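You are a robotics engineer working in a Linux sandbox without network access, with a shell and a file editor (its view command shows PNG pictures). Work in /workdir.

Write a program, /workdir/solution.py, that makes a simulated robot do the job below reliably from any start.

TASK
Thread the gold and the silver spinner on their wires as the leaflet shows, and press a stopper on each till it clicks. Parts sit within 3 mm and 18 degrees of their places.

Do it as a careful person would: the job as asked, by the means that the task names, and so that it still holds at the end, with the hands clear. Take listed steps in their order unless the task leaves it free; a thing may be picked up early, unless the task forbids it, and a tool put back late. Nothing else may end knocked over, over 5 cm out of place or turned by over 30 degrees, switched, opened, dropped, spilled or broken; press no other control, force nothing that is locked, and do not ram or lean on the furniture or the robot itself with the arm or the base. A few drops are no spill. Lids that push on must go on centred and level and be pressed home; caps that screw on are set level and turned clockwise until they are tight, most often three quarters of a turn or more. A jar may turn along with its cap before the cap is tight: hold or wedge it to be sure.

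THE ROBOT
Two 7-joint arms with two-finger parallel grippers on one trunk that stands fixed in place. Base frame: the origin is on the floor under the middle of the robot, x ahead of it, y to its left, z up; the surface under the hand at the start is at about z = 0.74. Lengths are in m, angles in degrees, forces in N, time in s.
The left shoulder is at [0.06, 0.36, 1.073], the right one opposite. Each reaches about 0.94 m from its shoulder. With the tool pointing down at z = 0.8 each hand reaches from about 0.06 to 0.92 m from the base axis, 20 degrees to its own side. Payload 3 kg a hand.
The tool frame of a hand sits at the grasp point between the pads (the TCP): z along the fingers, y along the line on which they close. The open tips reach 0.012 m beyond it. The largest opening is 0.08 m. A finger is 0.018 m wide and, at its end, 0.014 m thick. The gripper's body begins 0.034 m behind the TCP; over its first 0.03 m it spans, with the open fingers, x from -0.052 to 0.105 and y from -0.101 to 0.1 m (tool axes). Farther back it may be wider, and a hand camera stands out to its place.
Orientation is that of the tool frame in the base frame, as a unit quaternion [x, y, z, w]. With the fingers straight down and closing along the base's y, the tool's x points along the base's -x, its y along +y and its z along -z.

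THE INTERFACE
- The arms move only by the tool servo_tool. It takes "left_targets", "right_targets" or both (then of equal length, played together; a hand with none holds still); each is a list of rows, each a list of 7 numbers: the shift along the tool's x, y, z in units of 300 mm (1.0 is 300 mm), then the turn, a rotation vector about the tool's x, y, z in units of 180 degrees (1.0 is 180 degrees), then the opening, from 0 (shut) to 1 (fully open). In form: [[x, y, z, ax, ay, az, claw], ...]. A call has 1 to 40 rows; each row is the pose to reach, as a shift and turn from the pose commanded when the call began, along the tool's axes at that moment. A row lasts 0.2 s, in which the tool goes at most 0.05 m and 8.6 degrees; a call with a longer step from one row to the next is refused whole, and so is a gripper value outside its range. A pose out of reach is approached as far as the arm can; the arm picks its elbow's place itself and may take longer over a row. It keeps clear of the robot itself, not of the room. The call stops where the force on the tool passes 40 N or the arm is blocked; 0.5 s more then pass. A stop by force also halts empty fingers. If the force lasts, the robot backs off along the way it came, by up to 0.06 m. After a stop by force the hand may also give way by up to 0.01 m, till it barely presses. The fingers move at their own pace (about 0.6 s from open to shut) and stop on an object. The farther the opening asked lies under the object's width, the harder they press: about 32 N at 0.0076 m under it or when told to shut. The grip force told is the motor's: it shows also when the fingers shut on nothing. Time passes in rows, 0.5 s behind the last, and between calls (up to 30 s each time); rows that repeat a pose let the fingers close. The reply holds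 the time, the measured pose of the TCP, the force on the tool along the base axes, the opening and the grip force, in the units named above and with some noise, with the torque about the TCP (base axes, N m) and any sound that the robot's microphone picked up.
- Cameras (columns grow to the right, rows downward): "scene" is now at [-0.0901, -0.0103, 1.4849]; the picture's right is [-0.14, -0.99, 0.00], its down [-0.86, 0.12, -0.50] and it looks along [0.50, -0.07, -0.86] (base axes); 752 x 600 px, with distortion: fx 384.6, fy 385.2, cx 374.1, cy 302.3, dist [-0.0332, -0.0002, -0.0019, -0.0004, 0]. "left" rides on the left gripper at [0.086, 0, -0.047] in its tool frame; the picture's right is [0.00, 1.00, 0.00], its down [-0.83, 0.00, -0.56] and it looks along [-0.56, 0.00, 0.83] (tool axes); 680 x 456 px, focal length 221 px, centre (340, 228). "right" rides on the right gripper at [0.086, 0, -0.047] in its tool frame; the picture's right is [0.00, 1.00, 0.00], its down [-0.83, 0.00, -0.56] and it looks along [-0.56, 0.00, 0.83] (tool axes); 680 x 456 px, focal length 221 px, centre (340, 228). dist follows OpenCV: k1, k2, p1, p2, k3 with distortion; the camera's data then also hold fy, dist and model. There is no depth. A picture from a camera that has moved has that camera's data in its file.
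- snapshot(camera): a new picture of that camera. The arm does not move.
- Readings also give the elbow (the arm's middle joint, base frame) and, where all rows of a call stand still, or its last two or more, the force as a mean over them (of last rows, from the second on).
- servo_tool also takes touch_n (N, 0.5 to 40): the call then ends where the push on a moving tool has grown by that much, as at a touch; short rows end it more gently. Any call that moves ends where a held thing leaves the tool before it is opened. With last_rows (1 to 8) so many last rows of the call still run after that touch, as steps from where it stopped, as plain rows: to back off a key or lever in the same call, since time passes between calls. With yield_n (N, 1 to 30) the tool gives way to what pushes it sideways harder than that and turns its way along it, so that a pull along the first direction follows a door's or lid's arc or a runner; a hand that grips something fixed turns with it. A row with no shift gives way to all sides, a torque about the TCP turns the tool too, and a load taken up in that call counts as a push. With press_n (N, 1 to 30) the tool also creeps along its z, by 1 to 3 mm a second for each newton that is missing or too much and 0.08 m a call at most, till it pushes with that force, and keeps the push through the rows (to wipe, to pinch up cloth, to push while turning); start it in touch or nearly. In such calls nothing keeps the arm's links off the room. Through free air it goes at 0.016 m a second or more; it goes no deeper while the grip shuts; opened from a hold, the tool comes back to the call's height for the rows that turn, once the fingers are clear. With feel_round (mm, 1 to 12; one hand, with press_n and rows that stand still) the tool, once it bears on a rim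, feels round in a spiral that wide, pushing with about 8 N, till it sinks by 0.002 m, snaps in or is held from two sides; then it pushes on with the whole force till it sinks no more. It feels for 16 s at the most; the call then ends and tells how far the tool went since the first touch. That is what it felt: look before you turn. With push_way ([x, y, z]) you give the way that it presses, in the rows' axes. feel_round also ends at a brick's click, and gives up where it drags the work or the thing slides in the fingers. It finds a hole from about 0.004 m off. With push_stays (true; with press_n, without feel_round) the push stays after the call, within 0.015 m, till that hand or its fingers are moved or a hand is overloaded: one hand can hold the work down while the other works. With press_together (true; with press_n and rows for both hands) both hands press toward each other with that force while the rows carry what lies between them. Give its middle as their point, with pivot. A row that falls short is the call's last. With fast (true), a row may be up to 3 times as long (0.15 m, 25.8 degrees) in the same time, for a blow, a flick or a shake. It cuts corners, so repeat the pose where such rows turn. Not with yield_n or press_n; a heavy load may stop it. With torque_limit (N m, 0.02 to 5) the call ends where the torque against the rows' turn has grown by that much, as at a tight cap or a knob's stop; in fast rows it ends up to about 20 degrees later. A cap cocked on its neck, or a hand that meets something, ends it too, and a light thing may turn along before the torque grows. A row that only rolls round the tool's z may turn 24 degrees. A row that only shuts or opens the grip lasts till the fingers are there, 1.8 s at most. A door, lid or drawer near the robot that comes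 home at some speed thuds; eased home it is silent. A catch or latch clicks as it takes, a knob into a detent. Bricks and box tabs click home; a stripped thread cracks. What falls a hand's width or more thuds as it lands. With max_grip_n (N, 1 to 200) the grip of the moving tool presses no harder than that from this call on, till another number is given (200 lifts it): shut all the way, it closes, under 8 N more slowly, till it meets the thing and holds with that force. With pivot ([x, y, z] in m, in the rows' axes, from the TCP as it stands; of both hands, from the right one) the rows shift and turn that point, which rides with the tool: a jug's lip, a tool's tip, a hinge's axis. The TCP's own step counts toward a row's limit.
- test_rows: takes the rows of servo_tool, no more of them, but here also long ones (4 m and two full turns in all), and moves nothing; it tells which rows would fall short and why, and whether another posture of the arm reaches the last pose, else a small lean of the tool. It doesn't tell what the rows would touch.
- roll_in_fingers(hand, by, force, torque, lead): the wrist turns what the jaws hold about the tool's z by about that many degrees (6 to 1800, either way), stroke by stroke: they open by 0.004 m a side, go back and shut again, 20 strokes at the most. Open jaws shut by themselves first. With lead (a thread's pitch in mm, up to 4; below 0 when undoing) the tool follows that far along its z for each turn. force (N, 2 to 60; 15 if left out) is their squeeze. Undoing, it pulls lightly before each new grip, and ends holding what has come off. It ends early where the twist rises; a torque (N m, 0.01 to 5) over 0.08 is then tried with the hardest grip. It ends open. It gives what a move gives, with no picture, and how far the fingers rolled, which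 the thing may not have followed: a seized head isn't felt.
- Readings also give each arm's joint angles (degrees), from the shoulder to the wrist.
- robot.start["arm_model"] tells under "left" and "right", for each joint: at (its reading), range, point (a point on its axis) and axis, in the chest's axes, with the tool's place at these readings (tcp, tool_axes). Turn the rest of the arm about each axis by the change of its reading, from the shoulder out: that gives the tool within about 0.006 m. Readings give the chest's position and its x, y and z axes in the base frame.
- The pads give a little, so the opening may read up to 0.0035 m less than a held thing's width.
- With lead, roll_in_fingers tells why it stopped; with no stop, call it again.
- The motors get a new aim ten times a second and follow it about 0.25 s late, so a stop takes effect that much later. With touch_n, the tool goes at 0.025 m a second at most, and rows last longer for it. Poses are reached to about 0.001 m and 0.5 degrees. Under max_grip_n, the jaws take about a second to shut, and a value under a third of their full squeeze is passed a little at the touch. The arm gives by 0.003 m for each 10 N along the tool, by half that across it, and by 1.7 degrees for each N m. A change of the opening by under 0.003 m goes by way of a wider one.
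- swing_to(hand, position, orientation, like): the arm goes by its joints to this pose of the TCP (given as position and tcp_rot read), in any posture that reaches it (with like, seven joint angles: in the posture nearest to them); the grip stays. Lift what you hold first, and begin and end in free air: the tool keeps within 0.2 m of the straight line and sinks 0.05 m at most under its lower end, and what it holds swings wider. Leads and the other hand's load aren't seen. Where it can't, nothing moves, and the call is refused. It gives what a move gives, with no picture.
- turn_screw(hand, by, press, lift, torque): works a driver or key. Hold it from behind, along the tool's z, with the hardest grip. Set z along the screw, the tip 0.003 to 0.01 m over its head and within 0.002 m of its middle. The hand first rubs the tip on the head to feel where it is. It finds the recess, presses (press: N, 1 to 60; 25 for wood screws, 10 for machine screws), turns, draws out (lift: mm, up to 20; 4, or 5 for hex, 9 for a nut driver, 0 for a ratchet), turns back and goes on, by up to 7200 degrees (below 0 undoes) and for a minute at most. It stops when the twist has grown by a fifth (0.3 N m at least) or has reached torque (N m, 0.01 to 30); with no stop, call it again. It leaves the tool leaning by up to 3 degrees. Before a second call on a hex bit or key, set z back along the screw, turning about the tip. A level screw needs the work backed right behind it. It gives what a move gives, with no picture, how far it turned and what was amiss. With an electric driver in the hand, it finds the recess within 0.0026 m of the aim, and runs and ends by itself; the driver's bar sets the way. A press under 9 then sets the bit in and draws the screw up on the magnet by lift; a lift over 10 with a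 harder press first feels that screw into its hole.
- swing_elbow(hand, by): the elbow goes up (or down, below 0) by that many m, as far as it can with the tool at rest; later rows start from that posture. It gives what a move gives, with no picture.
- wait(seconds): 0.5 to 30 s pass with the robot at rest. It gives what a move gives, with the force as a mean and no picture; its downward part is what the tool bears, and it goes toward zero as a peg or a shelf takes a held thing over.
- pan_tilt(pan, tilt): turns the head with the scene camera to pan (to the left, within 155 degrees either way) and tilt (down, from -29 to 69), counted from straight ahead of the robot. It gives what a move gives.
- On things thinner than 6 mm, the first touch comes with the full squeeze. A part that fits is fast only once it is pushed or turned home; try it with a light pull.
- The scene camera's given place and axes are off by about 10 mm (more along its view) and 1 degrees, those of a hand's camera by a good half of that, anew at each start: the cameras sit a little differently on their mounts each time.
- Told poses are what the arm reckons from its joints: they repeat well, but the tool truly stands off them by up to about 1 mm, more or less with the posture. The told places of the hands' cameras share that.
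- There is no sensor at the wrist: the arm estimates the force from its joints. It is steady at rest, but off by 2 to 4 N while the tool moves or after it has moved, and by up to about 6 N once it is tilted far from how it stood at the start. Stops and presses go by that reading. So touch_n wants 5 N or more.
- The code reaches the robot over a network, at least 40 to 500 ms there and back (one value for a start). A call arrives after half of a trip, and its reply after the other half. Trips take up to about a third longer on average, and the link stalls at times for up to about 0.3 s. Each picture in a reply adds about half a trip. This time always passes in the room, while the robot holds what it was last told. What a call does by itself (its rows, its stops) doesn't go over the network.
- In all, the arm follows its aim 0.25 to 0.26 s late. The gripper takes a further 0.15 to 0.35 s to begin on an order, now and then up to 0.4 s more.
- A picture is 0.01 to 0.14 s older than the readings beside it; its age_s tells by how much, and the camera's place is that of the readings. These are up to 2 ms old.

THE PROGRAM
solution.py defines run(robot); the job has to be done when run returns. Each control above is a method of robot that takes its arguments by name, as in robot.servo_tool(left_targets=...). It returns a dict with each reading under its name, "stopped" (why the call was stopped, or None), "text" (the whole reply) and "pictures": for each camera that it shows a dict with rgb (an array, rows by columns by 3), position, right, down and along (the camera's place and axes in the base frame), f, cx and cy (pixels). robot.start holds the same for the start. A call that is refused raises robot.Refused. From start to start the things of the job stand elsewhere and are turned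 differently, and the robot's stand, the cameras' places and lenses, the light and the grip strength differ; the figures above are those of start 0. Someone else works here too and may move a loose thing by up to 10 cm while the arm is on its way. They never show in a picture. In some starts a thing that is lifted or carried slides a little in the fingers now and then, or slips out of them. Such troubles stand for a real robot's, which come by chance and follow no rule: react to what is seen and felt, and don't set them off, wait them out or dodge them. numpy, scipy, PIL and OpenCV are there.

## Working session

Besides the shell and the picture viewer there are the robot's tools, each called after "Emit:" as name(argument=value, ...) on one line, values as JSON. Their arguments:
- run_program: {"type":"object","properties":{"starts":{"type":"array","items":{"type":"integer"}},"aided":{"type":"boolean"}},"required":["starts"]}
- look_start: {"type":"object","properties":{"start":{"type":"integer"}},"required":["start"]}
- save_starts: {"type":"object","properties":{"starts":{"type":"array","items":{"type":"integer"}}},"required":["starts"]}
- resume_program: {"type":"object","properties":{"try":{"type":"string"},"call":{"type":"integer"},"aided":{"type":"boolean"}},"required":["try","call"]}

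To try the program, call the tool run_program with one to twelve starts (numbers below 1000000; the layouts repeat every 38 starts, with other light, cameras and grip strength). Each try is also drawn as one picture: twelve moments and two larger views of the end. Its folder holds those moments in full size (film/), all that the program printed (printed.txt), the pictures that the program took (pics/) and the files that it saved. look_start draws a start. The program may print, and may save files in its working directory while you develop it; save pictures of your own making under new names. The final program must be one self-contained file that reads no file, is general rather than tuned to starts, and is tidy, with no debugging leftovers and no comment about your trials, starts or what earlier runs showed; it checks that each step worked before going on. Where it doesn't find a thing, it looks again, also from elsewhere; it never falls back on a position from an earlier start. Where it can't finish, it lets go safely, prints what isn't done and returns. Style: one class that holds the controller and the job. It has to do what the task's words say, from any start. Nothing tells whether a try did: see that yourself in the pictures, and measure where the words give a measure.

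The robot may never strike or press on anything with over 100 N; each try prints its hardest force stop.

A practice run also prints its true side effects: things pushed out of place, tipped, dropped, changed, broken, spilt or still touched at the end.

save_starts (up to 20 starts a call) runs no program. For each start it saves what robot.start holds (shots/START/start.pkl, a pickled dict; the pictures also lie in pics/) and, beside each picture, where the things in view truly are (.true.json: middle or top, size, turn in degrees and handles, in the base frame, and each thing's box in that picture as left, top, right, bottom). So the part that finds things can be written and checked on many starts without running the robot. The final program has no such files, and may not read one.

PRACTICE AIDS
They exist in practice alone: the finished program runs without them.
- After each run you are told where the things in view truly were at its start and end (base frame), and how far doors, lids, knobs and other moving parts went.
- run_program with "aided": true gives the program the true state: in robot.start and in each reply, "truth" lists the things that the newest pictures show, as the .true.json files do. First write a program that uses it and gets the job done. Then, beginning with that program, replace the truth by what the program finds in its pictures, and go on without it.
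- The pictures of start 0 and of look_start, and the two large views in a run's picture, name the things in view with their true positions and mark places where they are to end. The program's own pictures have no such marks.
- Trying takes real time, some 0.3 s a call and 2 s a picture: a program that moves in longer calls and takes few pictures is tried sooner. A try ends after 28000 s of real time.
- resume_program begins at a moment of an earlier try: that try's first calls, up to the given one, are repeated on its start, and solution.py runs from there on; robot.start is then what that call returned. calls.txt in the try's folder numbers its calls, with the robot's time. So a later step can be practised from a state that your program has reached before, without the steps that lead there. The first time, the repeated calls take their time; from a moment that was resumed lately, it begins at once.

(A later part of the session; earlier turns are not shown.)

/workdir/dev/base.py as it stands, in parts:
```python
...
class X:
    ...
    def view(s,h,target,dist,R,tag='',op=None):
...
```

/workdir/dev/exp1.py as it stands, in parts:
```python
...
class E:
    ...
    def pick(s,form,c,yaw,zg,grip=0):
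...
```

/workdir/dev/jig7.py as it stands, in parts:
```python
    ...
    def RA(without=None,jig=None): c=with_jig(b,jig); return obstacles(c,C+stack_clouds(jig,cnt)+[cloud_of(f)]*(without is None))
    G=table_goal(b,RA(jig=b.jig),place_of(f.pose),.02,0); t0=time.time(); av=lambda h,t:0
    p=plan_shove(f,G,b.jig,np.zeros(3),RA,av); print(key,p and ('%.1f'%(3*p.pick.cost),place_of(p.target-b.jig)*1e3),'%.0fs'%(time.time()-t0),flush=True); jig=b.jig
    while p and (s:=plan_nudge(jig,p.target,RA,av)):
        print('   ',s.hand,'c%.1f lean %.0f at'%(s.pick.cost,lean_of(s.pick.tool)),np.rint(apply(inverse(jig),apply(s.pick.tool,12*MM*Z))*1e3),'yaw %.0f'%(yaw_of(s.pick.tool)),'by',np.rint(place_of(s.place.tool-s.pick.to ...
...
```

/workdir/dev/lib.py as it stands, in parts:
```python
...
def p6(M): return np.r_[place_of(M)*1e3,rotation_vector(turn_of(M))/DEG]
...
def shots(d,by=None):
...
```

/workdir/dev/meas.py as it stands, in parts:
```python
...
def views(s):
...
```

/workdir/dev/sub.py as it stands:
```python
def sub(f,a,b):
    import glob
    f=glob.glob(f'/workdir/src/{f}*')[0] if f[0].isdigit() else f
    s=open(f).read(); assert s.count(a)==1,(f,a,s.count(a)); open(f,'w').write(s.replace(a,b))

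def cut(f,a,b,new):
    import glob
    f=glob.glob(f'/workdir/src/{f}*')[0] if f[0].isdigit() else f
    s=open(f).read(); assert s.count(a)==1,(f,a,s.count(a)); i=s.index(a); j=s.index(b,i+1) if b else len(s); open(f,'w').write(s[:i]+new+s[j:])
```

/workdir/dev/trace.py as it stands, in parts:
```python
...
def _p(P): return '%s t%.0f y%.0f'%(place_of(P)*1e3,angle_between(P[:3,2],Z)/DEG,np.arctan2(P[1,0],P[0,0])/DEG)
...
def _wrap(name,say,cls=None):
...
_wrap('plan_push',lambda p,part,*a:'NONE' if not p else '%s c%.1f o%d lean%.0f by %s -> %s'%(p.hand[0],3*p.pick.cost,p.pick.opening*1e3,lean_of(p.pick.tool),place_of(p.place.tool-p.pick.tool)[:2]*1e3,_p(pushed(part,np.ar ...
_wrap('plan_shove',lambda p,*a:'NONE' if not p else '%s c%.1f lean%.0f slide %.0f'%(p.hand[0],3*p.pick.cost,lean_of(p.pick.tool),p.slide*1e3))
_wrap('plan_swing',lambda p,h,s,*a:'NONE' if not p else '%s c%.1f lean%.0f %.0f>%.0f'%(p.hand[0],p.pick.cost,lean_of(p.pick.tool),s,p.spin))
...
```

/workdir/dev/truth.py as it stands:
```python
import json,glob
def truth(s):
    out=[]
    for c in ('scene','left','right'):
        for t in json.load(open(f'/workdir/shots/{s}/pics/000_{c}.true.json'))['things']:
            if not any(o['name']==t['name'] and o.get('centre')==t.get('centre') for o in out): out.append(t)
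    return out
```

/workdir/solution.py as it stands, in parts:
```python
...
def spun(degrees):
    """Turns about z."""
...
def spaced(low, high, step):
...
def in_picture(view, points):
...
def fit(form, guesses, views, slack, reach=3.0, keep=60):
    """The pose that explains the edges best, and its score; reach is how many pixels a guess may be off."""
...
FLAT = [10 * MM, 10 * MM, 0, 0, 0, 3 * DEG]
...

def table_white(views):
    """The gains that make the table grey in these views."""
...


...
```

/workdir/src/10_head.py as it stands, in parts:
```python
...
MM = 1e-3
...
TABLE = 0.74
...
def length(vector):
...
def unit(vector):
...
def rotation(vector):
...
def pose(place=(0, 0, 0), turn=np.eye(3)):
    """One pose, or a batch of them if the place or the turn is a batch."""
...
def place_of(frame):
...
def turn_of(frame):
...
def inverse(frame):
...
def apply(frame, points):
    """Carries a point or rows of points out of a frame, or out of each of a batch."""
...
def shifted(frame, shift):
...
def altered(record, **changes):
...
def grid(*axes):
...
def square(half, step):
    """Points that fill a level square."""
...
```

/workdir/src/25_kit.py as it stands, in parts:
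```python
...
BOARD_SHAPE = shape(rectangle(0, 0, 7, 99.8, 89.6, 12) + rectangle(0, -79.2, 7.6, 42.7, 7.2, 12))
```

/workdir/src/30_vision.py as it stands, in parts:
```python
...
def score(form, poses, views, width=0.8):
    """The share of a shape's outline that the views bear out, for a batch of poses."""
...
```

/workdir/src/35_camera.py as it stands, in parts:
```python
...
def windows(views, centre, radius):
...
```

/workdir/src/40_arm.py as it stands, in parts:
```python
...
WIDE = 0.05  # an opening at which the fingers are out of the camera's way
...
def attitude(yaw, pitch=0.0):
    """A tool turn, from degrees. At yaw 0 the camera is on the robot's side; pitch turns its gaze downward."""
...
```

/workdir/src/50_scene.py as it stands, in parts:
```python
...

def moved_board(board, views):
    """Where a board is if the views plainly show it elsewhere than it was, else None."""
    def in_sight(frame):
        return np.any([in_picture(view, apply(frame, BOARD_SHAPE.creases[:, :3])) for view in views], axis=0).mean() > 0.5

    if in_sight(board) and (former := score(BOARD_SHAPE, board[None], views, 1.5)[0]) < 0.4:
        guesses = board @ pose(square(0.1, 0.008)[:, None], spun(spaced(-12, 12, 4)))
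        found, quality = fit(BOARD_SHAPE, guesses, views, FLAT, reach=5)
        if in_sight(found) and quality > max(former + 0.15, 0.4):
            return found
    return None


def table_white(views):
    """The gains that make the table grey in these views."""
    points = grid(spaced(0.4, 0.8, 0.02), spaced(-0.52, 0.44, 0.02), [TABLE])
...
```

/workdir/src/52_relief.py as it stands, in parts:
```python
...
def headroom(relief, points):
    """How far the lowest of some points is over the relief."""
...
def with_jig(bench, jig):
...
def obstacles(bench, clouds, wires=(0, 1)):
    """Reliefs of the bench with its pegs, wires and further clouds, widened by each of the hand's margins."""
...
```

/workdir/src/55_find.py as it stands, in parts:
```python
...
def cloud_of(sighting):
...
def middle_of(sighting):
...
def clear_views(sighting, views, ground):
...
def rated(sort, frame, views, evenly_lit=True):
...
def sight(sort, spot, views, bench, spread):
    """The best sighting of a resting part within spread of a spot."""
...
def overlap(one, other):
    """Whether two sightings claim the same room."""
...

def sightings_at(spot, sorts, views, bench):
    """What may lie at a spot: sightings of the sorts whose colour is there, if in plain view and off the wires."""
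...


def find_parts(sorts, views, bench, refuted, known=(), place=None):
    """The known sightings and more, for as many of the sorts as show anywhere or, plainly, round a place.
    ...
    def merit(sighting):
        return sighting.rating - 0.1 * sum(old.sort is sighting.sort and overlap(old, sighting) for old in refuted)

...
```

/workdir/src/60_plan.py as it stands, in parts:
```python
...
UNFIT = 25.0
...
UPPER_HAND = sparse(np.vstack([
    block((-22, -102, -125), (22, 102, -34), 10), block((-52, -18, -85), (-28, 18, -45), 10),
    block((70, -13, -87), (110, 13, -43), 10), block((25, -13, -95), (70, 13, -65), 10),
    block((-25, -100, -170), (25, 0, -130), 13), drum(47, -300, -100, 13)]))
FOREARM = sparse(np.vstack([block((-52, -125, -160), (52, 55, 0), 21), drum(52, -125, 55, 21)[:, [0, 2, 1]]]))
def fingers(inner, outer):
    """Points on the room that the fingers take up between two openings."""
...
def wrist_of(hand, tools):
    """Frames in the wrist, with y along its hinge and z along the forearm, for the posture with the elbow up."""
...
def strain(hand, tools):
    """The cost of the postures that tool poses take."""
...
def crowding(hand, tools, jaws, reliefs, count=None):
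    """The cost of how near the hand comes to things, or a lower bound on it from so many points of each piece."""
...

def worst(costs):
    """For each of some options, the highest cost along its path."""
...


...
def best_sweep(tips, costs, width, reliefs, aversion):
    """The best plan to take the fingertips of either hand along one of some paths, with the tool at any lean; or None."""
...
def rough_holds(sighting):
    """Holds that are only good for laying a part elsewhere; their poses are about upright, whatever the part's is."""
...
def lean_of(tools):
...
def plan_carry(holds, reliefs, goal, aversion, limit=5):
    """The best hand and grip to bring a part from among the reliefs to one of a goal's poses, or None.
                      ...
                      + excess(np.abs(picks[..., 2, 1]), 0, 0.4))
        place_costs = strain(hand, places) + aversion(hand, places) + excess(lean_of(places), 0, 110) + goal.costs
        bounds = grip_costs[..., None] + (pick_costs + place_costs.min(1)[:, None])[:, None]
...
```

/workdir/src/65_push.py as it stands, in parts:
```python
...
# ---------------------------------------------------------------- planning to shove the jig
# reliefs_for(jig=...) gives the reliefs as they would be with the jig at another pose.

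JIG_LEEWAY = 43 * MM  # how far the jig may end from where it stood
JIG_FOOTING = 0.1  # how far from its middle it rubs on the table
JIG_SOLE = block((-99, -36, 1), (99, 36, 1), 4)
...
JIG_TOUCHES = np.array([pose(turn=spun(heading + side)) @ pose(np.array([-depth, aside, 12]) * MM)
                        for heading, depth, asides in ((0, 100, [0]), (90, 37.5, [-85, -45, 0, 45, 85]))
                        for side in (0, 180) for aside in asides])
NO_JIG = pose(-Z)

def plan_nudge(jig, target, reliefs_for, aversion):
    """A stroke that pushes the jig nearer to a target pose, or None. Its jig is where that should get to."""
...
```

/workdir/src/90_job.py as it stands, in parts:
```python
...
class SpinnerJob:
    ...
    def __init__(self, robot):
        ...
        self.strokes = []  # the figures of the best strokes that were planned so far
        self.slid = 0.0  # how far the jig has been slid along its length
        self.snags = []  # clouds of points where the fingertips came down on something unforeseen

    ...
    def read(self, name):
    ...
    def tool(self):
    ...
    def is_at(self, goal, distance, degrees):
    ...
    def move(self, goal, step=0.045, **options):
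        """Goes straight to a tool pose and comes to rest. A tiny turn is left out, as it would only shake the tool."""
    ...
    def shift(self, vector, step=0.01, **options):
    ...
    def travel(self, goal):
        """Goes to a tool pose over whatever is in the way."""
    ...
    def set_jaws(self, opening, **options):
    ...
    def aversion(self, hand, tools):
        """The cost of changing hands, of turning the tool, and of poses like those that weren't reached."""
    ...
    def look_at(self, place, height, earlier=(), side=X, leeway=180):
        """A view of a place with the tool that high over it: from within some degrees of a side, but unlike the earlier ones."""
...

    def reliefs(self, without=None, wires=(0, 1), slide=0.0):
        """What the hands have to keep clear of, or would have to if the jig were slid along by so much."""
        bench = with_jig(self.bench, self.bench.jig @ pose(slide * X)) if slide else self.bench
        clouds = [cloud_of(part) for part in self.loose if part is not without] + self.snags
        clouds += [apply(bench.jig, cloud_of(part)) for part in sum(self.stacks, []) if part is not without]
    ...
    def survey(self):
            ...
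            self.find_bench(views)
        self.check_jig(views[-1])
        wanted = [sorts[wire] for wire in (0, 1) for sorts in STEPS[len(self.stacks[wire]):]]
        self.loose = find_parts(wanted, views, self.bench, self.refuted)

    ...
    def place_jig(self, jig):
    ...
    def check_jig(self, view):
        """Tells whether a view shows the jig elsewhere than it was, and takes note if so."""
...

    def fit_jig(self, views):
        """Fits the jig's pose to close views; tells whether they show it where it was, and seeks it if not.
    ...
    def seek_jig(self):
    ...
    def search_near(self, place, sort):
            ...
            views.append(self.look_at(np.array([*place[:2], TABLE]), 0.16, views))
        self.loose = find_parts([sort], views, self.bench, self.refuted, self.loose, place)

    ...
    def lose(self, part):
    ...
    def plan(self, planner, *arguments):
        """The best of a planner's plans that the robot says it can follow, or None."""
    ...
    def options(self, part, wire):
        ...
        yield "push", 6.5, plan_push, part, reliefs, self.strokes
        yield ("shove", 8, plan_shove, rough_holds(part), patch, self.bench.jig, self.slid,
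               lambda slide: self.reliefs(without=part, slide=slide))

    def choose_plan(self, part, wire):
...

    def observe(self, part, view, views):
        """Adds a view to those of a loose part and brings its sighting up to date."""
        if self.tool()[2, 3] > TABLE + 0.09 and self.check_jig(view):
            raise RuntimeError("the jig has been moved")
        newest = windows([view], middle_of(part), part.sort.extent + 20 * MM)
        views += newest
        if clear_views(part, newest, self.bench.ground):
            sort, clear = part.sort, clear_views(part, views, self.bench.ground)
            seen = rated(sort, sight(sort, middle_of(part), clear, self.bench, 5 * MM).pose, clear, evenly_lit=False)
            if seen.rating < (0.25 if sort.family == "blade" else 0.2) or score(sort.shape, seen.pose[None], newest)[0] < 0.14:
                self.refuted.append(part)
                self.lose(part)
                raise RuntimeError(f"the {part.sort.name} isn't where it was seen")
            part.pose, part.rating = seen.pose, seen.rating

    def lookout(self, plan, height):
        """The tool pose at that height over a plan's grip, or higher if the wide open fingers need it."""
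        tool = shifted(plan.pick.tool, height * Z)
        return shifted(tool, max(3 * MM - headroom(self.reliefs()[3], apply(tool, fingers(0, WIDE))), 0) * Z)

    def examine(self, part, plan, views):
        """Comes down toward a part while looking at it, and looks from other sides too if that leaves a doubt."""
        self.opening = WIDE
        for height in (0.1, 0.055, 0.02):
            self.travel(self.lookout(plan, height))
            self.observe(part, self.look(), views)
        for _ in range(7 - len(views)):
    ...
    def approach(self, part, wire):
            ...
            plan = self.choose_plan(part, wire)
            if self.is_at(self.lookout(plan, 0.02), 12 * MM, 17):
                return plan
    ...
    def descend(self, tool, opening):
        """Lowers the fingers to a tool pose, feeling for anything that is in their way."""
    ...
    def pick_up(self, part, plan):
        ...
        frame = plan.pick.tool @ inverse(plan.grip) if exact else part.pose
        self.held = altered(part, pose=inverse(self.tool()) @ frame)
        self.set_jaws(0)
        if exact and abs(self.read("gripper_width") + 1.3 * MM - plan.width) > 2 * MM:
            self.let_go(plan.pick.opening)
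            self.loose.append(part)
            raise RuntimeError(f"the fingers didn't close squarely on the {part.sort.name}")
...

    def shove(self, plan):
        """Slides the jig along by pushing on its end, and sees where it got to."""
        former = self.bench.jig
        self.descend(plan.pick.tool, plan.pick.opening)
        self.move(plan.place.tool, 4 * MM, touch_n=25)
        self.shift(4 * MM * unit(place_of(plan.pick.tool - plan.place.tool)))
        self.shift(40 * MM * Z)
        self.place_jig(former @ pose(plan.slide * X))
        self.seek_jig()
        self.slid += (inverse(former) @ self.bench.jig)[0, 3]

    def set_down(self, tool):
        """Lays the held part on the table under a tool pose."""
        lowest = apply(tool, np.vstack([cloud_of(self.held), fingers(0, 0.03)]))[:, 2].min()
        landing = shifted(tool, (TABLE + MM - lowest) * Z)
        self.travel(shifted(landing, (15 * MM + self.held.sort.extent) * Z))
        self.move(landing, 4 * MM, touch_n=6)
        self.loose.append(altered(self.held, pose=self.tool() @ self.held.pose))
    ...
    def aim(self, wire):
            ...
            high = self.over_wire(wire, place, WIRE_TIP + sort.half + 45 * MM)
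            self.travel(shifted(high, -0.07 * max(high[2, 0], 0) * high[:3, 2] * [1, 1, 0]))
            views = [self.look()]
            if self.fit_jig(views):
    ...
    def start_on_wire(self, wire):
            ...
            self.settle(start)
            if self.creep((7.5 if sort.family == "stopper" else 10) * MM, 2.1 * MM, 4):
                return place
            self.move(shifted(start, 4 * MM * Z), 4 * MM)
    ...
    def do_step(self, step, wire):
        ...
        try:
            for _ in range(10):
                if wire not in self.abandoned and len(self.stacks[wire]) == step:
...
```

```bash
cd /workdir && export OMP_NUM_THREADS=1 && pkill -f find0.py; python - <<'E'
exec(open('dev/sub.py').read())
sub('60','''def worst(costs):''','''def walled_off(hand, tools, reliefs):
    """For which tool poses the hand or the forearm is so deep in something that a shift by a few millimetres won't help."""
    return np.minimum(headroom(reliefs[1], apply(tools, UPPER_HAND)),
                      headroom(reliefs[6], apply(wrist_of(hand, tools), FOREARM))) < -12 * MM


def worst(costs):''')
sub('60','''        place_costs = strain(hand, places)''','''        pick_costs[pick_costs < limit] += UNFIT * walled_off(hand, picks[pick_costs < limit], reliefs)
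        place_costs = strain(hand, places)''')
cut('65','def plan_nudge',None,'''def plan_nudge(bench, target, reliefs, aversion):
    """A stroke that pushes the jig nearer to a target pose, or None. Its jig is where that should get to."""
    def costs_at_end(hand, tools):
        ends = shifted(tools, (motion @ wanted + 8 * MM) * touch[:3, 0])
        return aversion(hand, tools) + strain(hand, ends) + crowding(hand, ends, fingers(0, 0), fixtures, 300)

    error, fixtures, plans = inverse(bench.jig) @ target, obstacles(with_jig(bench, NO_JIG), []), []
    wanted = place_of(error) + JIG_FOOTING * error[1, 0] * Z
    motions = JIG_TOUCHES[:, :3, 0] + np.cross(place_of(JIG_TOUCHES), JIG_TOUCHES[:, :3, 0]) * Z / JIG_FOOTING
    gains, (back, yaw) = unit(motions) @ wanted, grid([14, 20, 26, 32], np.arange(0, 360, 90)).T
    for touch, motion, gain in zip(bench.jig @ JIG_TOUCHES, motions, gains):
        x, y, turn = gain * unit(motion)
        after = bench.jig @ pose([x, y, 0], rotation(turn / JIG_FOOTING * Z))
        tips = touch @ pose(np.outer(-back * MM, X), attitude(yaw))
        if gain > max(gains.max() / 2, 4 * MM) and headroom(fixtures[1], apply(after, JIG_SOLE)) > 0:
            if plan := best_sweep(tips[:, None], back / 20 + 12 * (1 - gain / gains.max()), MM, reliefs, costs_at_end):
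                jaws = apply(inverse(touch) @ plan.pick.tool, fingers(plan.pick.opening, plan.pick.opening))
                distance = motion @ wanted - jaws[jaws[:, 2] < 13 * MM, 0].max()
                plans.append(altered(plan, jig=after, place=Record(tool=shifted(plan.pick.tool, distance * touch[:3, 0]))))
    return min(plans, key=lambda plan: plan.pick.cost, default=None)


def plan_shove(part, goal, bench, slid, reliefs_for, aversion):
    """The first stroke toward a target pose of the jig that lets the arm carry a part off to a goal; or None.

    The jig has been slid so far already. reliefs_for gives the reliefs without a part or with the jig elsewhere.
    """
    def grip_cost(target):
        carry = plan_carry(rough_holds(part)[:1], reliefs_for(without=part, jig=target), goal, aversion, UNFIT)
        return carry.pick.cost if carry else np.inf

    if grip_cost(NO_JIG) > UNFIT / 2:
        return None
    slides = square(JIG_LEEWAY, 11 * MM) @ turn_of(bench.jig).T
    targets = shifted(bench.jig, slides[(length(slides) < JIG_LEEWAY + MM) & (length(slides - slid) > 8 * MM)] - slid)
    targets = targets[headroom(obstacles(with_jig(bench, NO_JIG), [])[3], apply(targets, JIG_SOLE)) > 0]
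    costs = 6 * (headroom(reliefs_for(jig=NO_JIG)[3], apply(targets, JIG_SOLE)) < 0) + list(map(grip_cost, targets))
    for best in np.argsort(costs)[:np.count_nonzero(costs < UNFIT)]:
        jig, strokes = bench.jig, []
        while len(strokes) < 4 and (stroke := plan_nudge(altered(bench, jig=jig), targets[best], reliefs_for(jig=jig), aversion)):
            jig = stroke.jig
            strokes.append(stroke)
        if strokes and length(apply(jig, JIG_SOLE) - apply(targets[best], JIG_SOLE)).max() < 8 * MM:
            strokes[0].pick.cost = (costs[best] + max(stroke.pick.cost for stroke in strokes)) / 3
            return altered(strokes[0], target=targets[best])
    return None


''')
sub('65','''# reliefs_for(jig=...) gives the reliefs as they would be with the jig at another pose.
''','')
sub('dev/jig7.py','plan_shove(f,G,b.jig,','plan_shove(f,G,b,')
sub('dev/jig7.py','plan_nudge(jig,p.target,RA,av)','plan_nudge(altered(b,jig=jig),p.target,RA(jig=jig),av)')
E
python dev/jig7.py 8:red 8:nickel 5:grey 028_start41:yellow:245 44 "37:silver bl"
```

```text
8:red ('15.7', array([-21.39,   2.14,  -0.  ])) 17s
    right c10.0 lean 8 at [85. 64. 12.] yaw -6 by [-37.   4.  -0.]
    left c8.2 lean 11 at [-85.  58.  12.] yaw -12 by [-26.   5.  -0.]
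   then r c9.5(5.7,0.5) p40>40 w16 o[-4.  9.]
8:nickel ('17.2', array([-18.18,  34.23,   0.  ])) 34s
    right c2.1 lean 0 at [126.   0.  12.] yaw 84 by [ 5. 49.  0.]
    right c8.1 lean 11 at [85. 57. 12.] yaw -5 by [-30.   3.  -0.]
    left c6.4 lean 11 at [-85.  58.  12.] yaw -12 by [-26.   5.  -0.]
   then l c9.7(6.6,0.5) p30>30 w13 o[-3.  9.]
5:grey ('15.5', array([  9.92, -41.84,  -0.  ])) 9s
    left c8.1 lean 18 at [-126.   -0.   12.] yaw -76 by [ 14. -59.  -0.]
   then l c12.3(7.4,0.6) p40>40 w12 o[-6.  9.]
028_start41:yellow:245 ('9.7', array([-19.31, -33.61,   0.  ])) 14s
    right c1.0 lean 0 at [ 0. 51. 12.] yaw 94 by [  2. -37.   0.]
    right c5.8 lean 8 at [132.  -0.  12.] yaw -176 by [-43.  -3.   0.]
   then r c7.7(3.9,0.5) p40>40 w14 o[-4.  9.]
44 ('10.7', array([ 36.15, -13.97,   0.  ])) 22s
    right c0.9 lean 0 at [ 0. 52. 12.] yaw 13 by [36.  8.  0.]
    right c10.5 lean 25 at [120.  -0.  12.] yaw 102 by [  7. -31.   0.]
   then r c1.8(0.2,0.3) p0>0 w12 o[-0.  8.]
37:silver bl None 0s
```

```bash
cd /workdir && export OMP_NUM_THREADS=1 && python - <<'E'
exec(open('dev/sub.py').read())
cut('65','''    slides = square(JIG_LEEWAY, 11 * MM)''','''    for best in np.argsort(costs)[:np.count''','''    slides = square(JIG_LEEWAY, 11 * MM) @ turn_of(bench.jig).T
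    targets = shifted(bench.jig, slides[(length(slides) < JIG_LEEWAY + MM) & (length(slides - slid) > 8 * MM)] - slid)
    targets = targets[headroom(obstacles(with_jig(bench, NO_JIG), [])[3], apply(targets, JIG_SOLE)) > 0]
    on_parts = headroom(reliefs_for(jig=NO_JIG)[3], apply(targets, JIG_SOLE)) < 0
    travels = np.abs(place_of(inverse(bench.jig) @ targets)).sum(1)
    costs = 6 * on_parts + travels / (20 * MM) + [grip_cost(target) for target in targets]
''')
sub('90','''        self.slid = 0.0  # how far the jig has been slid along its length
''','''        self.slid = np.zeros(3)  # how far the jig has been shoved
''')
cut('90','''    def reliefs(self, without=None''','''        clouds = [cloud_of(part) for part in self.loose''','''    def reliefs(self, without=None, wires=(0, 1), jig=None):
        """What the hands have to keep clear of, or would have to with the jig at another pose."""
        bench = self.bench if jig is None else with_jig(self.bench, jig)
''')
sub('90','''        yield ("shove", 8, plan_shove, rough_holds(part), patch, self.bench.jig, self.slid,
               lambda slide: self.reliefs(without=part, slide=slide))
''','''        yield "shove", 8, plan_shove, part, patch, self.bench, self.slid, self.reliefs
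''')
cut('90','''    def shove(self, plan):''','''    def set_down(self''','''    def shove(self, plan):
        """Pushes the jig to a plan's target stroke by stroke, and sees each time where it got to."""
        target = plan.target
        for _ in range(5):
            former, self.opening = self.bench.jig, plan.pick.opening
            self.travel(self.lookout(plan, 0.02))
            self.descend(plan.pick.tool, plan.pick.opening)
            self.move(plan.place.tool, 4 * MM, touch_n=25)
            self.shift(4 * MM * unit(place_of(plan.pick.tool - plan.place.tool)))
            self.shift(40 * MM * Z)
            self.place_jig(plan.jig)
            self.seek_jig()
            self.slid += place_of(self.bench.jig - former)
            if not (plan := self.plan(plan_nudge, self.bench, target, self.reliefs())):
                break

''')
sub('90','''        self.check_jig(views[-1])
        wanted =''','''        self.check_jig(views[-1])
        self.check_boards(views[::3])
        wanted =''')
sub('90','''    def fit_jig(self, views):''','''    def check_boards(self, views):
        """Takes note if views show that a board has been pushed, and the parts on it along with it."""
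        for number, board in enumerate(self.bench.boards):
            if (moved := moved_board(board, views)) is not None:
                for part in self.loose:
                    if np.all(np.abs(place_of(inverse(board) @ part.pose)[:2]) < (0.1, 0.09)):
                        part.pose = moved @ inverse(board) @ part.pose
                self.bench.boards[number] = moved
                self.place_jig(self.bench.jig)

    def fit_jig(self, views):''')
sub('90','''        self.loose = find_parts([sort], views,''','''        self.check_boards(views)
        self.loose = find_parts([sort], views,''')
cut('90','''    def observe(self, part, view, views):''','''    def lookout(self''','''    def observe(self, part, view, views):
        """Adds a view to those of a loose part and brings its sighting up to date.

        A part that has been found again just where it seemed to be missing is taken to lie in a shadow.
        """
        if self.tool()[2, 3] > TABLE + 0.09:
            self.check_boards([view])
            if self.check_jig(view):
                raise RuntimeError("the jig has been moved")
        sort, newest = part.sort, windows([view], middle_of(part), part.sort.extent + 20 * MM)
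        if clear_views(part, newest, self.bench.ground):
            clear = clear_views(part, views, self.bench.ground) + newest
            seen = rated(sort, sight(sort, middle_of(part), clear, self.bench, 5 * MM).pose, clear, evenly_lit=False)
            if seen.rating > (0.25 if sort.family == "blade" else 0.2) and score(sort.shape, seen.pose[None], newest) > 0.14:
                part.pose, part.rating = seen.pose, seen.rating
            elif times_refuted(part, self.refuted) % 2:
                return
            else:
                self.refuted.append(part)
                self.lose(part)
                raise RuntimeError(f"the {sort.name} isn't where it was seen")
        views += newest

''')
sub('55','''def sightings_at(''','''def times_refuted(sighting, refuted):
    return sum(old.sort is sighting.sort and overlap(old, sighting) for old in refuted)


def sightings_at(''')
sub('55','''sighting.rating - 0.1 * sum(old.sort is sighting.sort and overlap(old, sighting) for old in refuted)''','''sighting.rating - 0.07 * times_refuted(sighting, refuted)''')
sub('90','''        self.opening = WIDE
        for height in (0.1, 0.055, 0.02):''','''        self.opening = WIDE
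        if plan.deed == "shove":
            return self.observe(part, self.look_at(middle_of(part), 0.1, views), views)
        for height in (0.1, 0.055, 0.02):''')
sub('90','''            if self.is_at(self.lookout(plan, 0.02), 12 * MM, 17):''','''            if plan.deed == "shove" or self.is_at(self.lookout(plan, 0.02), 12 * MM, 17):''')
sub('90','''        self.held = altered(part, pose=inverse(self.tool()) @ frame)
        self.set_jaws(0)
''','''        self.held = altered(part, pose=inverse(self.tool()) @ frame)
        self.refuted.append(part)  # until the fingers have met it
        self.set_jaws(0)
        self.refuted.pop()
''')
sub('90','''            self.travel(shifted(high, -0.07 * max(high[2, 0], 0) * high[:3, 2] * [1, 1, 0]))
''','''            self.travel(high)
            if high[2, 0] > 0.3:
                self.shift(-0.07 * high[2, 0] * high[:3, 2] * [1, 1, 0])
''')
sub('90','''            for _ in range(10):''','''            for _ in range(15):''')
sub('90','''            if self.creep((7.5 if sort.family == "stopper" else 10) * MM, 2.1 * MM, 4):
''','''            unhindered = self.creep((7.5 if sort.family == "stopper" else 10) * MM, 2.1 * MM, 4)
            if unhindered or self.tool()[2, 3] < start[2, 3] - 7 * MM:
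''')
sub('dev/trace.py',"""'%s c%.1f lean%.0f slide %.0f'%(p.hand[0],3*p.pick.cost,lean_of(p.pick.tool),p.slide*1e3))""","""'%s c%.1f to %s'%(p.hand[0],3*p.pick.cost,_p(p.target)))
_wrap('plan_nudge',lambda p,b,*a:sys._getframe(2).f_code.co_name=='plan' and _p(b.jig)+(' NONE' if not p else ' %s c%.1f lean%.0f to %s'%(p.hand[0],p.pick.cost,lean_of(p.pick.tool),_p(p.jig))))
_wrap('moved_board',lambda p,b,*a:p is not None and _p(b)+' -> '+_p(p)+str([(t['centre'],t['yaw']) for t in _truth['now'] if 'board' in t['name']]))""")
E
cat > dev/board1.py <<'E'
exec(open('/workdir/dev/lib.py').read())
for d in sys.argv[1:]:
    n=0; t0=time.time(); low=0
    for r in shots(d,'examine look_at'):
        if r.tool[2,3]<TABLE+.09 or r.tool[2,3]>TABLE+.165: continue
        for B in r.bench.boards:
            n+=1; m=moved_board(B,[r.view])
            if m is not None: print(d,r.n,r.by,p6(B)[[0,1,5]],p6(m)[[0,1,5]],'%.2f %.2f'%(score(BOARD_SHAPE,B[None],[r.view],1.5)[0],score(BOARD_SHAPE,m[None],[r.view])[0]),[(t['centre'],t['yaw']) for t in r.truth if 'board' in t['name'] and t['centre'][1]*B[1,3]>0],flush=True)
    print(d,n,'%.0fs'%(time.time()-t0))
E
(python dev/board1.py $(ls runs | grep ^027) > /tmp/a.txt 2>&1 &); python dev/board1.py $(ls runs | grep ^028) 2>&1 | cut -c1-170 | tail -60; sleep 10; cat /tmp/a.txt | cut -c1-170 | tail -40
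```

```text
028_start101 44 8s
028_start39 102 16s
028_start41 90 12s
028_start43 697 look_at [ 739.04 -243.67  -90.  ] [ 736.62 -245.1   -89.85] 0.37 0.53 []
028_start43 84 11s
028_start44 340 examine [ 700.8  -257.45  -88.82] [ 698.22 -254.86  -88.91] 0.36 0.54 [([0.7, -0.257, 0.769], -89.0)]
028_start44 554 look_at [ 700.8  -257.45  -88.82] [ 697.32 -252.13  -86.05] 0.28 0.46 []
028_start44 558 look_at [ 700.8  -257.45  -88.82] [ 697.   -250.66  -85.76] 0.33 0.57 []
028_start44 562 examine [ 700.8  -257.45  -88.82] [ 697.26 -251.04  -85.83] 0.32 0.56 [([0.698, -0.25, 0.769], -86.0)]
028_start44 577 examine [ 700.8  -257.45  -88.82] [ 697.36 -251.36  -85.76] 0.34 0.53 [([0.698, -0.25, 0.769], -86.0)]
028_start44 623 examine [ 700.8  -257.45  -88.82] [ 706.05 -247.54  -85.38] 0.23 0.47 [([0.704, -0.244, 0.769], -86.0)]
028_start44 639 examine [ 700.8  -257.45  -88.82] [ 708.17 -246.97  -85.41] 0.19 0.45 [([0.704, -0.244, 0.769], -86.0)]
028_start44 722 examine [ 700.8  -257.45  -88.82] [ 703.87 -244.94  -85.78] 0.23 0.44 [([0.704, -0.244, 0.769], -86.0)]
028_start44 727 look_at [ 700.8  -257.45  -88.82] [ 704.09 -244.81  -85.94] 0.24 0.48 [([0.704, -0.244, 0.769], -86.0)]
028_start44 730 look_at [ 700.8  -257.45  -88.82] [ 705.23 -244.24  -86.19] 0.21 0.42 [([0.704, -0.244, 0.769], -86.0)]
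028_start44 734 look_at [ 700.8  -257.45  -88.82] [ 704.91 -243.53  -85.6 ] 0.23 0.46 [([0.704, -0.244, 0.769], -86.0)]
028_start44 750 examine [ 700.8  -257.45  -88.82] [ 703.72 -242.16  -85.74] 0.21 0.45 [([0.704, -0.244, 0.769], -86.0)]
028_start44 755 look_at [ 700.8  -257.45  -88.82] [ 704.23 -244.91  -85.94] 0.21 0.46 [([0.704, -0.244, 0.769], -86.0)]
028_start44 758 look_at [ 700.8  -257.45  -88.82] [ 704.82 -243.76  -85.75] 0.22 0.48 [([0.704, -0.244, 0.769], -86.0)]
028_start44 762 look_at [ 700.8  -257.45  -88.82] [ 705.06 -243.91  -85.57] 0.22 0.46 [([0.704, -0.244, 0.769], -86.0)]
028_start44 807 examine [ 700.8  -257.45  -88.82] [ 703.92 -242.04  -85.93] 0.21 0.44 [([0.704, -0.244, 0.769], -86.0)]
028_start44 873 look_at [ 700.8  -257.45  -88.82] [ 706.58 -247.36  -85.5 ] 0.27 0.61 []
028_start44 879 look_at [ 700.8  -257.45  -88.82] [ 706.49 -245.52  -85.62] 0.29 0.63 [([0.705, -0.244, 0.769], -86.0)]
028_start44 889 look_at [ 700.8  -257.45  -88.82] [ 704.6  -245.51  -85.71] 0.28 0.63 [([0.705, -0.244, 0.769], -86.0)]
028_start44 895 look_at [ 700.8  -257.45  -88.82] [ 704.4  -245.35  -85.73] 0.31 0.66 [([0.705, -0.244, 0.769], -86.0)]
028_start44 900 look_at [ 700.8  -257.45  -88.82] [ 705.85 -245.45  -85.83] 0.24 0.50 [([0.705, -0.244, 0.769], -86.0)]
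028_start44 905 look_at [ 700.8  -257.45  -88.82] [ 706.05 -245.39  -85.55] 0.27 0.64 [([0.705, -0.244, 0.769], -86.0)]
028_start44 911 look_at [ 700.8  -257.45  -88.82] [ 706.48 -245.29  -85.7 ] 0.31 0.65 [([0.705, -0.244, 0.769], -86.0)]
028_start44 921 look_at [ 700.8  -257.45  -88.82] [ 704.52 -245.02  -85.67] 0.33 0.66 [([0.705, -0.244, 0.769], -86.0)]
028_start44 927 look_at [ 700.8  -257.45  -88.82] [ 704.47 -245.12  -85.66] 0.31 0.65 [([0.705, -0.244, 0.769], -86.0)]
028_start44 932 look_at [ 700.8  -257.45  -88.82] [ 705.82 -245.41  -85.84] 0.27 0.56 [([0.705, -0.244, 0.769], -86.0)]
028_start44 937 look_at [ 700.8  -257.45  -88.82] [ 706.13 -245.91  -85.51] 0.28 0.63 [([0.705, -0.244, 0.769], -86.0)]
028_start44 943 look_at [ 700.8  -257.45  -88.82] [ 706.62 -245.34  -85.7 ] 0.28 0.63 [([0.705, -0.244, 0.769], -86.0)]
028_start44 953 look_at [ 700.8  -257.45  -88.82] [ 704.63 -245.41  -85.72] 0.32 0.64 [([0.705, -0.244, 0.769], -86.0)]
028_start44 959 look_at [ 700.8  -257.45  -88.82] [ 704.72 -245.36  -85.71] 0.32 0.65 [([0.705, -0.244, 0.769], -86.0)]
028_start44 964 look_at [ 700.8  -257.45  -88.82] [ 706.08 -245.3   -85.76] 0.25 0.56 [([0.705, -0.244, 0.769], -86.0)]
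028_start44 969 look_at [ 700.8  -257.45  -88.82] [ 706.27 -245.46  -85.47] 0.28 0.65 [([0.705, -0.244, 0.769], -86.0)]
028_start44 120 25s
028_start53 98 12s
028_start62 44 7s
028_start68 38 7s
028_start69 56 7s
028_start70 151 look_at [ 688.58 -243.26  -89.97] [ 685.01 -241.91  -89.61] 0.36 0.60 []
028_start70 754 look_at [684.03 259.73 -92.54] [682.41 263.7  -92.46] 0.34 0.52 [([0.685, 0.258, 0.769], -93.0)]
028_start70 58 8s
028_start71 450 examine [712.24 237.68 -96.25] [710.55 236.19 -96.35] 0.34 0.66 [([0.711, 0.238, 0.769], -96.0)]
028_start71 66 9s
028_start72 44 7s
027_start47 50 10s
027_start48 278 examine [ 763.   -252.54  -91.22] [ 761.38 -250.02  -91.38] 0.30 0.58 [([0.763, -0.251, 0.769], -91.0)]
027_start48 32 6s
027_start50 38 6s
027_start52 56 7s
027_start55 482 examine [637.71 247.81 -90.09] [635.52 251.96 -89.94] 0.34 0.60 []
027_start55 48 7s
027_start56 50 7s
027_start57 551 examine [ 738.8  -294.37  -90.43] [ 741.39 -301.04  -89.95] 0.37 0.63 []
027_start57 48 8s
027_start59 56 11s
027_start61 341 examine [ 708.01 -200.78  -90.14] [ 703.25 -210.07  -90.24] 0.33 0.56 []
027_start61 60 11s
027_start63 537 examine [ 757.62 -251.74  -88.71] [ 756.51 -249.29  -88.81] 0.32 0.56 [([0.757, -0.25, 0.769], -89.0)]
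027_start63 552 examine [ 757.62 -251.74  -88.71] [ 756.98 -249.35  -88.86] 0.37 0.55 [([0.757, -0.25, 0.769], -89.0)]
027_start63 52 10s
027_start67 74 12s
027_start74 564 examine [ 723.36 -262.86  -79.68] [ 730.05 -262.18  -79.42] 0.36 0.52 [([0.723, -0.263, 0.769], -80.0)]
027_start74 74 11s
```

```bash
cd /workdir && export OMP_NUM_THREADS=1 && python - <<'E'
exec(open('dev/sub.py').read())
cut('50','def moved_board','def table_white','''def moved_board(board, views):
    """Where a board is if close views plainly show it elsewhere than it was, else None."""
    def in_sight(frame):
        rim = apply(frame, BOARD_SHAPE.creases[:, :3])
        return np.any([in_picture(view, rim) & (length(rim - place_of(view.camera)) < 0.33) for view in views], 0).mean() > 0.5

    if in_sight(board) and (former := score(BOARD_SHAPE, board[None], views, 1.5)[0]) < 0.35:
        guesses = board @ pose(square(0.1, 0.008)[:, None], spun(spaced(-12, 12, 4)))
        found, quality = fit(BOARD_SHAPE, guesses, views, FLAT, reach=5)
        if in_sight(found) and quality > max(former + 0.15, 0.4) and length(place_of(found - board)) > 4.5 * MM:
            return found
    return None


''')
E
(python dev/board1.py 027_start{48,55,57,61,63,74} > /tmp/a.txt 2>&1 &); python dev/board1.py 028_start{43,44,70,71} 2>&1 | cut -c1-170 | head -14; sleep 3; cat /tmp/a.txt | cut -c1-170 | tail -40; cat src/*.py dev/trace.py > solution.py
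```

```text
028_start43 84 6s
028_start44 554 look_at [ 700.8  -257.45  -88.82] [ 697.32 -252.13  -86.05] 0.28 0.46 []
028_start44 558 look_at [ 700.8  -257.45  -88.82] [ 697.   -250.66  -85.76] 0.33 0.57 []
028_start44 562 examine [ 700.8  -257.45  -88.82] [ 697.26 -251.04  -85.83] 0.32 0.56 [([0.698, -0.25, 0.769], -86.0)]
028_start44 577 examine [ 700.8  -257.45  -88.82] [ 697.36 -251.36  -85.76] 0.34 0.53 [([0.698, -0.25, 0.769], -86.0)]
028_start44 722 examine [ 700.8  -257.45  -88.82] [ 703.87 -244.94  -85.78] 0.23 0.44 [([0.704, -0.244, 0.769], -86.0)]
028_start44 727 look_at [ 700.8  -257.45  -88.82] [ 704.09 -244.81  -85.94] 0.24 0.48 [([0.704, -0.244, 0.769], -86.0)]
028_start44 730 look_at [ 700.8  -257.45  -88.82] [ 705.23 -244.24  -86.19] 0.21 0.42 [([0.704, -0.244, 0.769], -86.0)]
028_start44 734 look_at [ 700.8  -257.45  -88.82] [ 704.91 -243.53  -85.6 ] 0.23 0.46 [([0.704, -0.244, 0.769], -86.0)]
028_start44 750 examine [ 700.8  -257.45  -88.82] [ 703.72 -242.16  -85.74] 0.21 0.45 [([0.704, -0.244, 0.769], -86.0)]
028_start44 755 look_at [ 700.8  -257.45  -88.82] [ 704.23 -244.91  -85.94] 0.21 0.46 [([0.704, -0.244, 0.769], -86.0)]
028_start44 758 look_at [ 700.8  -257.45  -88.82] [ 704.82 -243.76  -85.75] 0.22 0.48 [([0.704, -0.244, 0.769], -86.0)]
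028_start44 762 look_at [ 700.8  -257.45  -88.82] [ 705.06 -243.91  -85.57] 0.22 0.46 [([0.704, -0.244, 0.769], -86.0)]
028_start44 807 examine [ 700.8  -257.45  -88.82] [ 703.92 -242.04  -85.93] 0.21 0.44 [([0.704, -0.244, 0.769], -86.0)]
027_start48 32 6s
027_start55 48 5s
027_start57 48 6s
027_start61 60 9s
027_start63 52 9s
027_start74 74 6s
```

Emit:
run_program(starts=[8,43,41,46], aided=true)

```text
start 8: the program ran to its end; ended at 2165 s after 831 calls; force stops 0; side effects: none; picture: runs/030_start8/film.png
truly, at the start (base frame, m): spinner jig middle [0.776, 0.001, 0.811], turned -96.0 degrees; red bead middle [0.892, -0.083, 0.747], turned -163.0 degrees; brass spinner body middle [0.717, 0.381, 0.753], turned -18.0 degrees; yellow bead middle [0.685, 0.264, 0.746], turned -18.0 degrees; black bead middle [0.839, 0.188, 0.76], turned 88.0 degrees; gold spinner blade middle [0.669, 0.141, 0.744], turned 85.0 degrees; orange bead middle [0.771, 0.251, 0.76], turned 88.0 degrees; green bead middle [0.752, -0.127, 0.747], turned -74.0 degrees; nickel spinner body middle [0.852, 0.005, 0.753], turned -114.0 degrees; white bead middle [0.696, -0.026, 0.746], turned -175.0 degrees; blue bead middle [0.851, -0.189, 0.76], turned -96.0 degrees; silver spinner blade middle [0.794, -0.323, 0.753], turned -54.0 degrees; pink bead middle [0.775, -0.241, 0.76], turned -96.0 degrees; wire stopper middle [0.645, 0.014, 0.746], turned 70.0 degrees; wire stopper middle [0.699, -0.066, 0.746], turned -101.0 degrees; silver spinner board middle [0.8, -0.244, 0.769], turned -96.0 degrees
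truly, at the end (base frame, m): spinner jig middle [0.761, 0.015, 0.811], turned -107.0 degrees; red bead middle [0.777, 0.067, 0.794], turned 149.0 degrees; brass spinner body middle [0.777, 0.067, 0.815], turned -37.0 degrees; yellow bead middle [0.777, 0.067, 0.834], turned -20.0 degrees; black bead middle [0.777, 0.066, 0.845], turned 82.0 degrees; gold spinner blade middle [0.781, 0.078, 0.84], turned 71.0 degrees; orange bead middle [0.777, 0.068, 0.867], turned 85.0 degrees; green bead middle [0.745, -0.038, 0.794], turned -81.0 degrees; nickel spinner body middle [0.855, 0.046, 0.746], turned 175.0 degrees; white bead middle [0.696, -0.026, 0.746], turned -175.0 degrees; blue bead middle [0.851, -0.189, 0.76], turned -96.0 degrees; silver spinner blade middle [0.794, -0.323, 0.753], turned -54.0 degrees; pink bead middle [0.775, -0.241, 0.76], turned -96.0 degrees; wire stopper middle [0.777, 0.067, 0.881], turned 79.0 degrees; wire stopper middle [0.692, -0.063, 0.746], turned -94.0 degrees

start 43: the program ran to its end; ended at 1465 s after 973 calls; force stops 0; side effects: none; picture: runs/030_start43/film.png
truly, at the start (base frame, m): spinner jig middle [0.741, 0.011, 0.811], turned -77.0 degrees; red bead middle [0.88, 0.219, 0.747], turned -179.0 degrees; brass spinner body middle [0.675, 0.357, 0.753], turned 74.0 degrees; yellow bead middle [0.802, 0.139, 0.746], turned 86.0 degrees; black bead middle [0.783, 0.187, 0.76], turned 90.0 degrees; gold spinner blade middle [0.586, 0.244, 0.745], turned -124.0 degrees; orange bead middle [0.713, 0.247, 0.76], turned 90.0 degrees; green bead middle [0.58, -0.057, 0.747], turned 40.0 degrees; nickel spinner body middle [0.728, -0.378, 0.753], turned 65.0 degrees; white bead middle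 [0.845, -0.223, 0.746], turned -77.0 degrees; blue bead middle [0.783, -0.183, 0.76], turned -90.0 degrees; silver spinner blade middle [0.666, -0.145, 0.75], turned 55.0 degrees; pink bead middle [0.713, -0.243, 0.76], turned -90.0 degrees; wire stopper middle [0.868, 0.045, 0.746], turned -137.0 degrees; wire stopper middle [0.813, -0.235, 0.755], turned -115.0 degrees; silver spinner board middle [0.738, -0.243, 0.769], turned -90.0 degrees
truly, at the end (base frame, m): spinner jig middle [0.749, -0.023, 0.811], turned -79.0 degrees; brass spinner body middle [0.738, 0.031, 0.815], turned 72.0 degrees; yellow bead middle [0.738, 0.031, 0.834], turned 61.0 degrees; black bead middle [0.739, 0.031, 0.845], turned 16.0 degrees; gold spinner blade middle [0.733, 0.041, 0.84], turned 121.0 degrees; orange bead middle [0.738, 0.031, 0.867], turned 114.0 degrees; green bead middle [0.759, -0.076, 0.794], turned -116.0 degrees; nickel spinner body middle [0.759, -0.076, 0.815], turned 129.0 degrees; white bead middle [0.759, -0.076, 0.834], turned -68.0 degrees; blue bead middle [0.759, -0.077, 0.845], turned -92.0 degrees; silver spinner blade middle [0.761, -0.088, 0.84], turned -79.0 degrees; pink bead middle [0.759, -0.077, 0.867], turned -92.0 degrees; wire stopper middle [0.759, -0.077, 0.881], turned -105.0 degrees; wire stopper middle [0.738, 0.031, 0.881], turned -119.0 degrees

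start 41: the program ran to its end; ended at 2041 s after 1197 calls; force stops 1, the hardest at 40 N; side effects: none; picture: runs/030_start41/film.png
truly, at the start (base frame, m): spinner jig middle [0.704, -0.129, 0.811], turned 4.0 degrees; red bead middle [0.82, 0.29, 0.747], turned 162.0 degrees; brass spinner body middle [0.841, -0.108, 0.753], turned -109.0 degrees; yellow bead middle [0.782, -0.036, 0.746], turned 37.0 degrees; black bead middle [0.776, 0.062, 0.76], turned 87.0 degrees; gold spinner blade middle [0.869, 0.035, 0.747], turned 114.0 degrees; orange bead middle [0.71, 0.126, 0.76], turned 87.0 degrees; green bead middle [0.636, -0.28, 0.747], turned -7.0 degrees; nickel spinner body middle [0.688, -0.199, 0.746], turned -154.0 degrees; white bead middle [0.658, -0.376, 0.755], turned 5.0 degrees; blue bead middle [0.804, -0.284, 0.76], turned -97.0 degrees; silver spinner blade middle [0.694, -0.43, 0.75], turned -61.0 degrees; pink bead middle [0.727, -0.335, 0.76], turned -97.0 degrees; wire stopper middle [0.875, 0.137, 0.746], turned -150.0 degrees; wire stopper middle [0.86, -0.194, 0.746], turned -71.0 degrees; gold spinner board middle [0.735, 0.125, 0.769], turned -93.0 degrees
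truly, at the end (base frame, m): spinner jig middle [0.704, -0.101, 0.811], turned 3.0 degrees; red bead middle [0.649, -0.103, 0.794], turned -64.0 degrees; brass spinner body middle [0.649, -0.104, 0.815], turned -112.0 degrees; yellow bead middle [0.649, -0.104, 0.834], turned 33.0 degrees; black bead middle [0.649, -0.104, 0.845], turned 123.0 degrees; gold spinner blade middle [0.638, -0.104, 0.84], turned -175.0 degrees; orange bead middle [0.649, -0.104, 0.867], turned 87.0 degrees; green bead middle [0.759, -0.098, 0.794], turned -7.0 degrees; nickel spinner body middle [0.759, -0.098, 0.815], turned 116.0 degrees; silver spinner blade middle [0.77, -0.098, 0.84], turned -2.0 degrees; wire stopper middle [0.759, -0.098, 0.881], turned -154.0 degrees; wire stopper middle [0.649, -0.103, 0.881], turned -72.0 degrees

start 46: the program ran to its end; ended at 2477 s after 1348 calls; force stops 3, the hardest at 40 N; side effects: none; picture: runs/030_start46/film.png
truly, at the start (base frame, m): spinner jig middle [0.776, 0.001, 0.811], turned -96.0 degrees; red bead middle [0.892, -0.083, 0.747], turned -163.0 degrees; brass spinner body middle [0.717, 0.381, 0.753], turned -18.0 degrees; yellow bead middle [0.685, 0.264, 0.746], turned -18.0 degrees; black bead middle [0.839, 0.188, 0.76], turned 88.0 degrees; gold spinner blade middle [0.669, 0.141, 0.744], turned 85.0 degrees; orange bead middle [0.771, 0.251, 0.76], turned 88.0 degrees; green bead middle [0.752, -0.127, 0.747], turned -74.0 degrees; nickel spinner body middle [0.852, 0.005, 0.753], turned -114.0 degrees; white bead middle [0.696, -0.026, 0.746], turned -175.0 degrees; blue bead middle [0.851, -0.19, 0.76], turned -96.0 degrees; silver spinner blade middle [0.794, -0.323, 0.753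], turned -54.0 degrees; pink bead middle [0.775, -0.242, 0.76], turned -96.0 degrees; wire stopper middle [0.645, 0.014, 0.746], turned 70.0 degrees; wire stopper middle [0.699, -0.066, 0.746], turned -101.0 degrees; gold spinner board middle [0.796, 0.25, 0.769], turned -92.0 degrees
truly, at the end (base frame, m): spinner jig middle [0.77, 0.018, 0.811], turned -107.0 degrees; brass spinner body middle [0.786, 0.07, 0.815], turned -39.0 degrees; black bead middle [0.786, 0.07, 0.845], turned 89.0 degrees; gold spinner blade middle [0.791, 0.081, 0.84], turned 66.0 degrees; orange bead middle [0.786, 0.071, 0.867], turned -124.0 degrees; green bead middle [0.754, -0.034, 0.794], turned -86.0 degrees; nickel spinner body middle [0.754, -0.034, 0.815], turned 79.0 degrees; white bead middle [0.754, -0.034, 0.834], turned 178.0 degrees; blue bead middle [0.754, -0.034, 0.845], turned -73.0 degrees; silver spinner blade middle [0.752, -0.046, 0.84], turned -99.0 degrees; pink bead middle [0.754, -0.035, 0.867], turned -97.0 degrees; wire stopper middle [0.786, 0.071, 0.881], turned 67.0 degrees; wire stopper middle [0.754, -0.035, 0.881], turned -101.0 degrees
```

```bash
cd /workdir && export OMP_NUM_THREADS=1 && python dev/rep.py 030 2>&1 | cut -c1-1200
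```

```text
030_start41 1197 2041 END cpu 819 [7, 7]; [0] the red bead is not in the fingers.; again red bead@58; again red bead@106; again gold blade@541; again gold blade@604; again gold blade@671; again gold blade@737; again gold blade@832 | NO 0 miss 5 dz -1.2..2.6
030_start43 973 1465 END cpu 450 [7, 7]; [77] the green bead isn't where it was seen.; again green bead@88; [747] the stopper didn't click.; [804] the jig has been moved.; [823] Not done: the gold blade doesn't point outward. | NO 0 miss 2 dz -1.0..2.3
030_start46 1348 2477 END cpu 928 [7, 7]; again red bead@67; again red bead@134; [273] the jig has been moved.; again nickel body@283; [283] the fingers met something on their way down.; again nickel body@343; again nickel body@379; again nickel body@417; again nickel body@472; again nickel body@525; again silver blade@852; [909] the orange bead is not in the fingers.; again orange bead@933; again orange bead@989 | NO 0 miss 2 dz -2.2..2.3
030_start8 831 2165 END cpu 1053 [7, 1]; again red bead@68; again red bead@112; [213] the brass body isn't where it was seen.; again brass body@224; [274] the fingers met something on their way down.; again nickel body@322; again nickel body@360; again nickel body@390; again nickel body@457; [457] there is no way to grip the nickel body.; again nickel body@471; [471] there is no way to grip the nickel body.; again nickel body@486; [486] there is no way to grip the nickel body.; again nickel body@499; [499] there is no way to grip the nickel body.; again nickel body@512; [512] there is no way to grip the nickel body.; again nickel body@525; [525] there is no way to grip the nickel body.; again nickel body@538; [538] there is no way to grip the nickel body.; again nickel body@551; [551] there is no way to grip the nickel body.;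 again nickel body@564; [564] there is no way to grip the nickel body.; again nickel body@577; [577] there is no way to grip the nickel body.; again nickel body@590; [590] there is no way to grip the nickel body.; [782] Not done: the silver spinner lacks its nickel body, white bead, blue bead, silver blade, pink bead, grey stopp | NO 0 miss 1 dz -2.1..1.2
```

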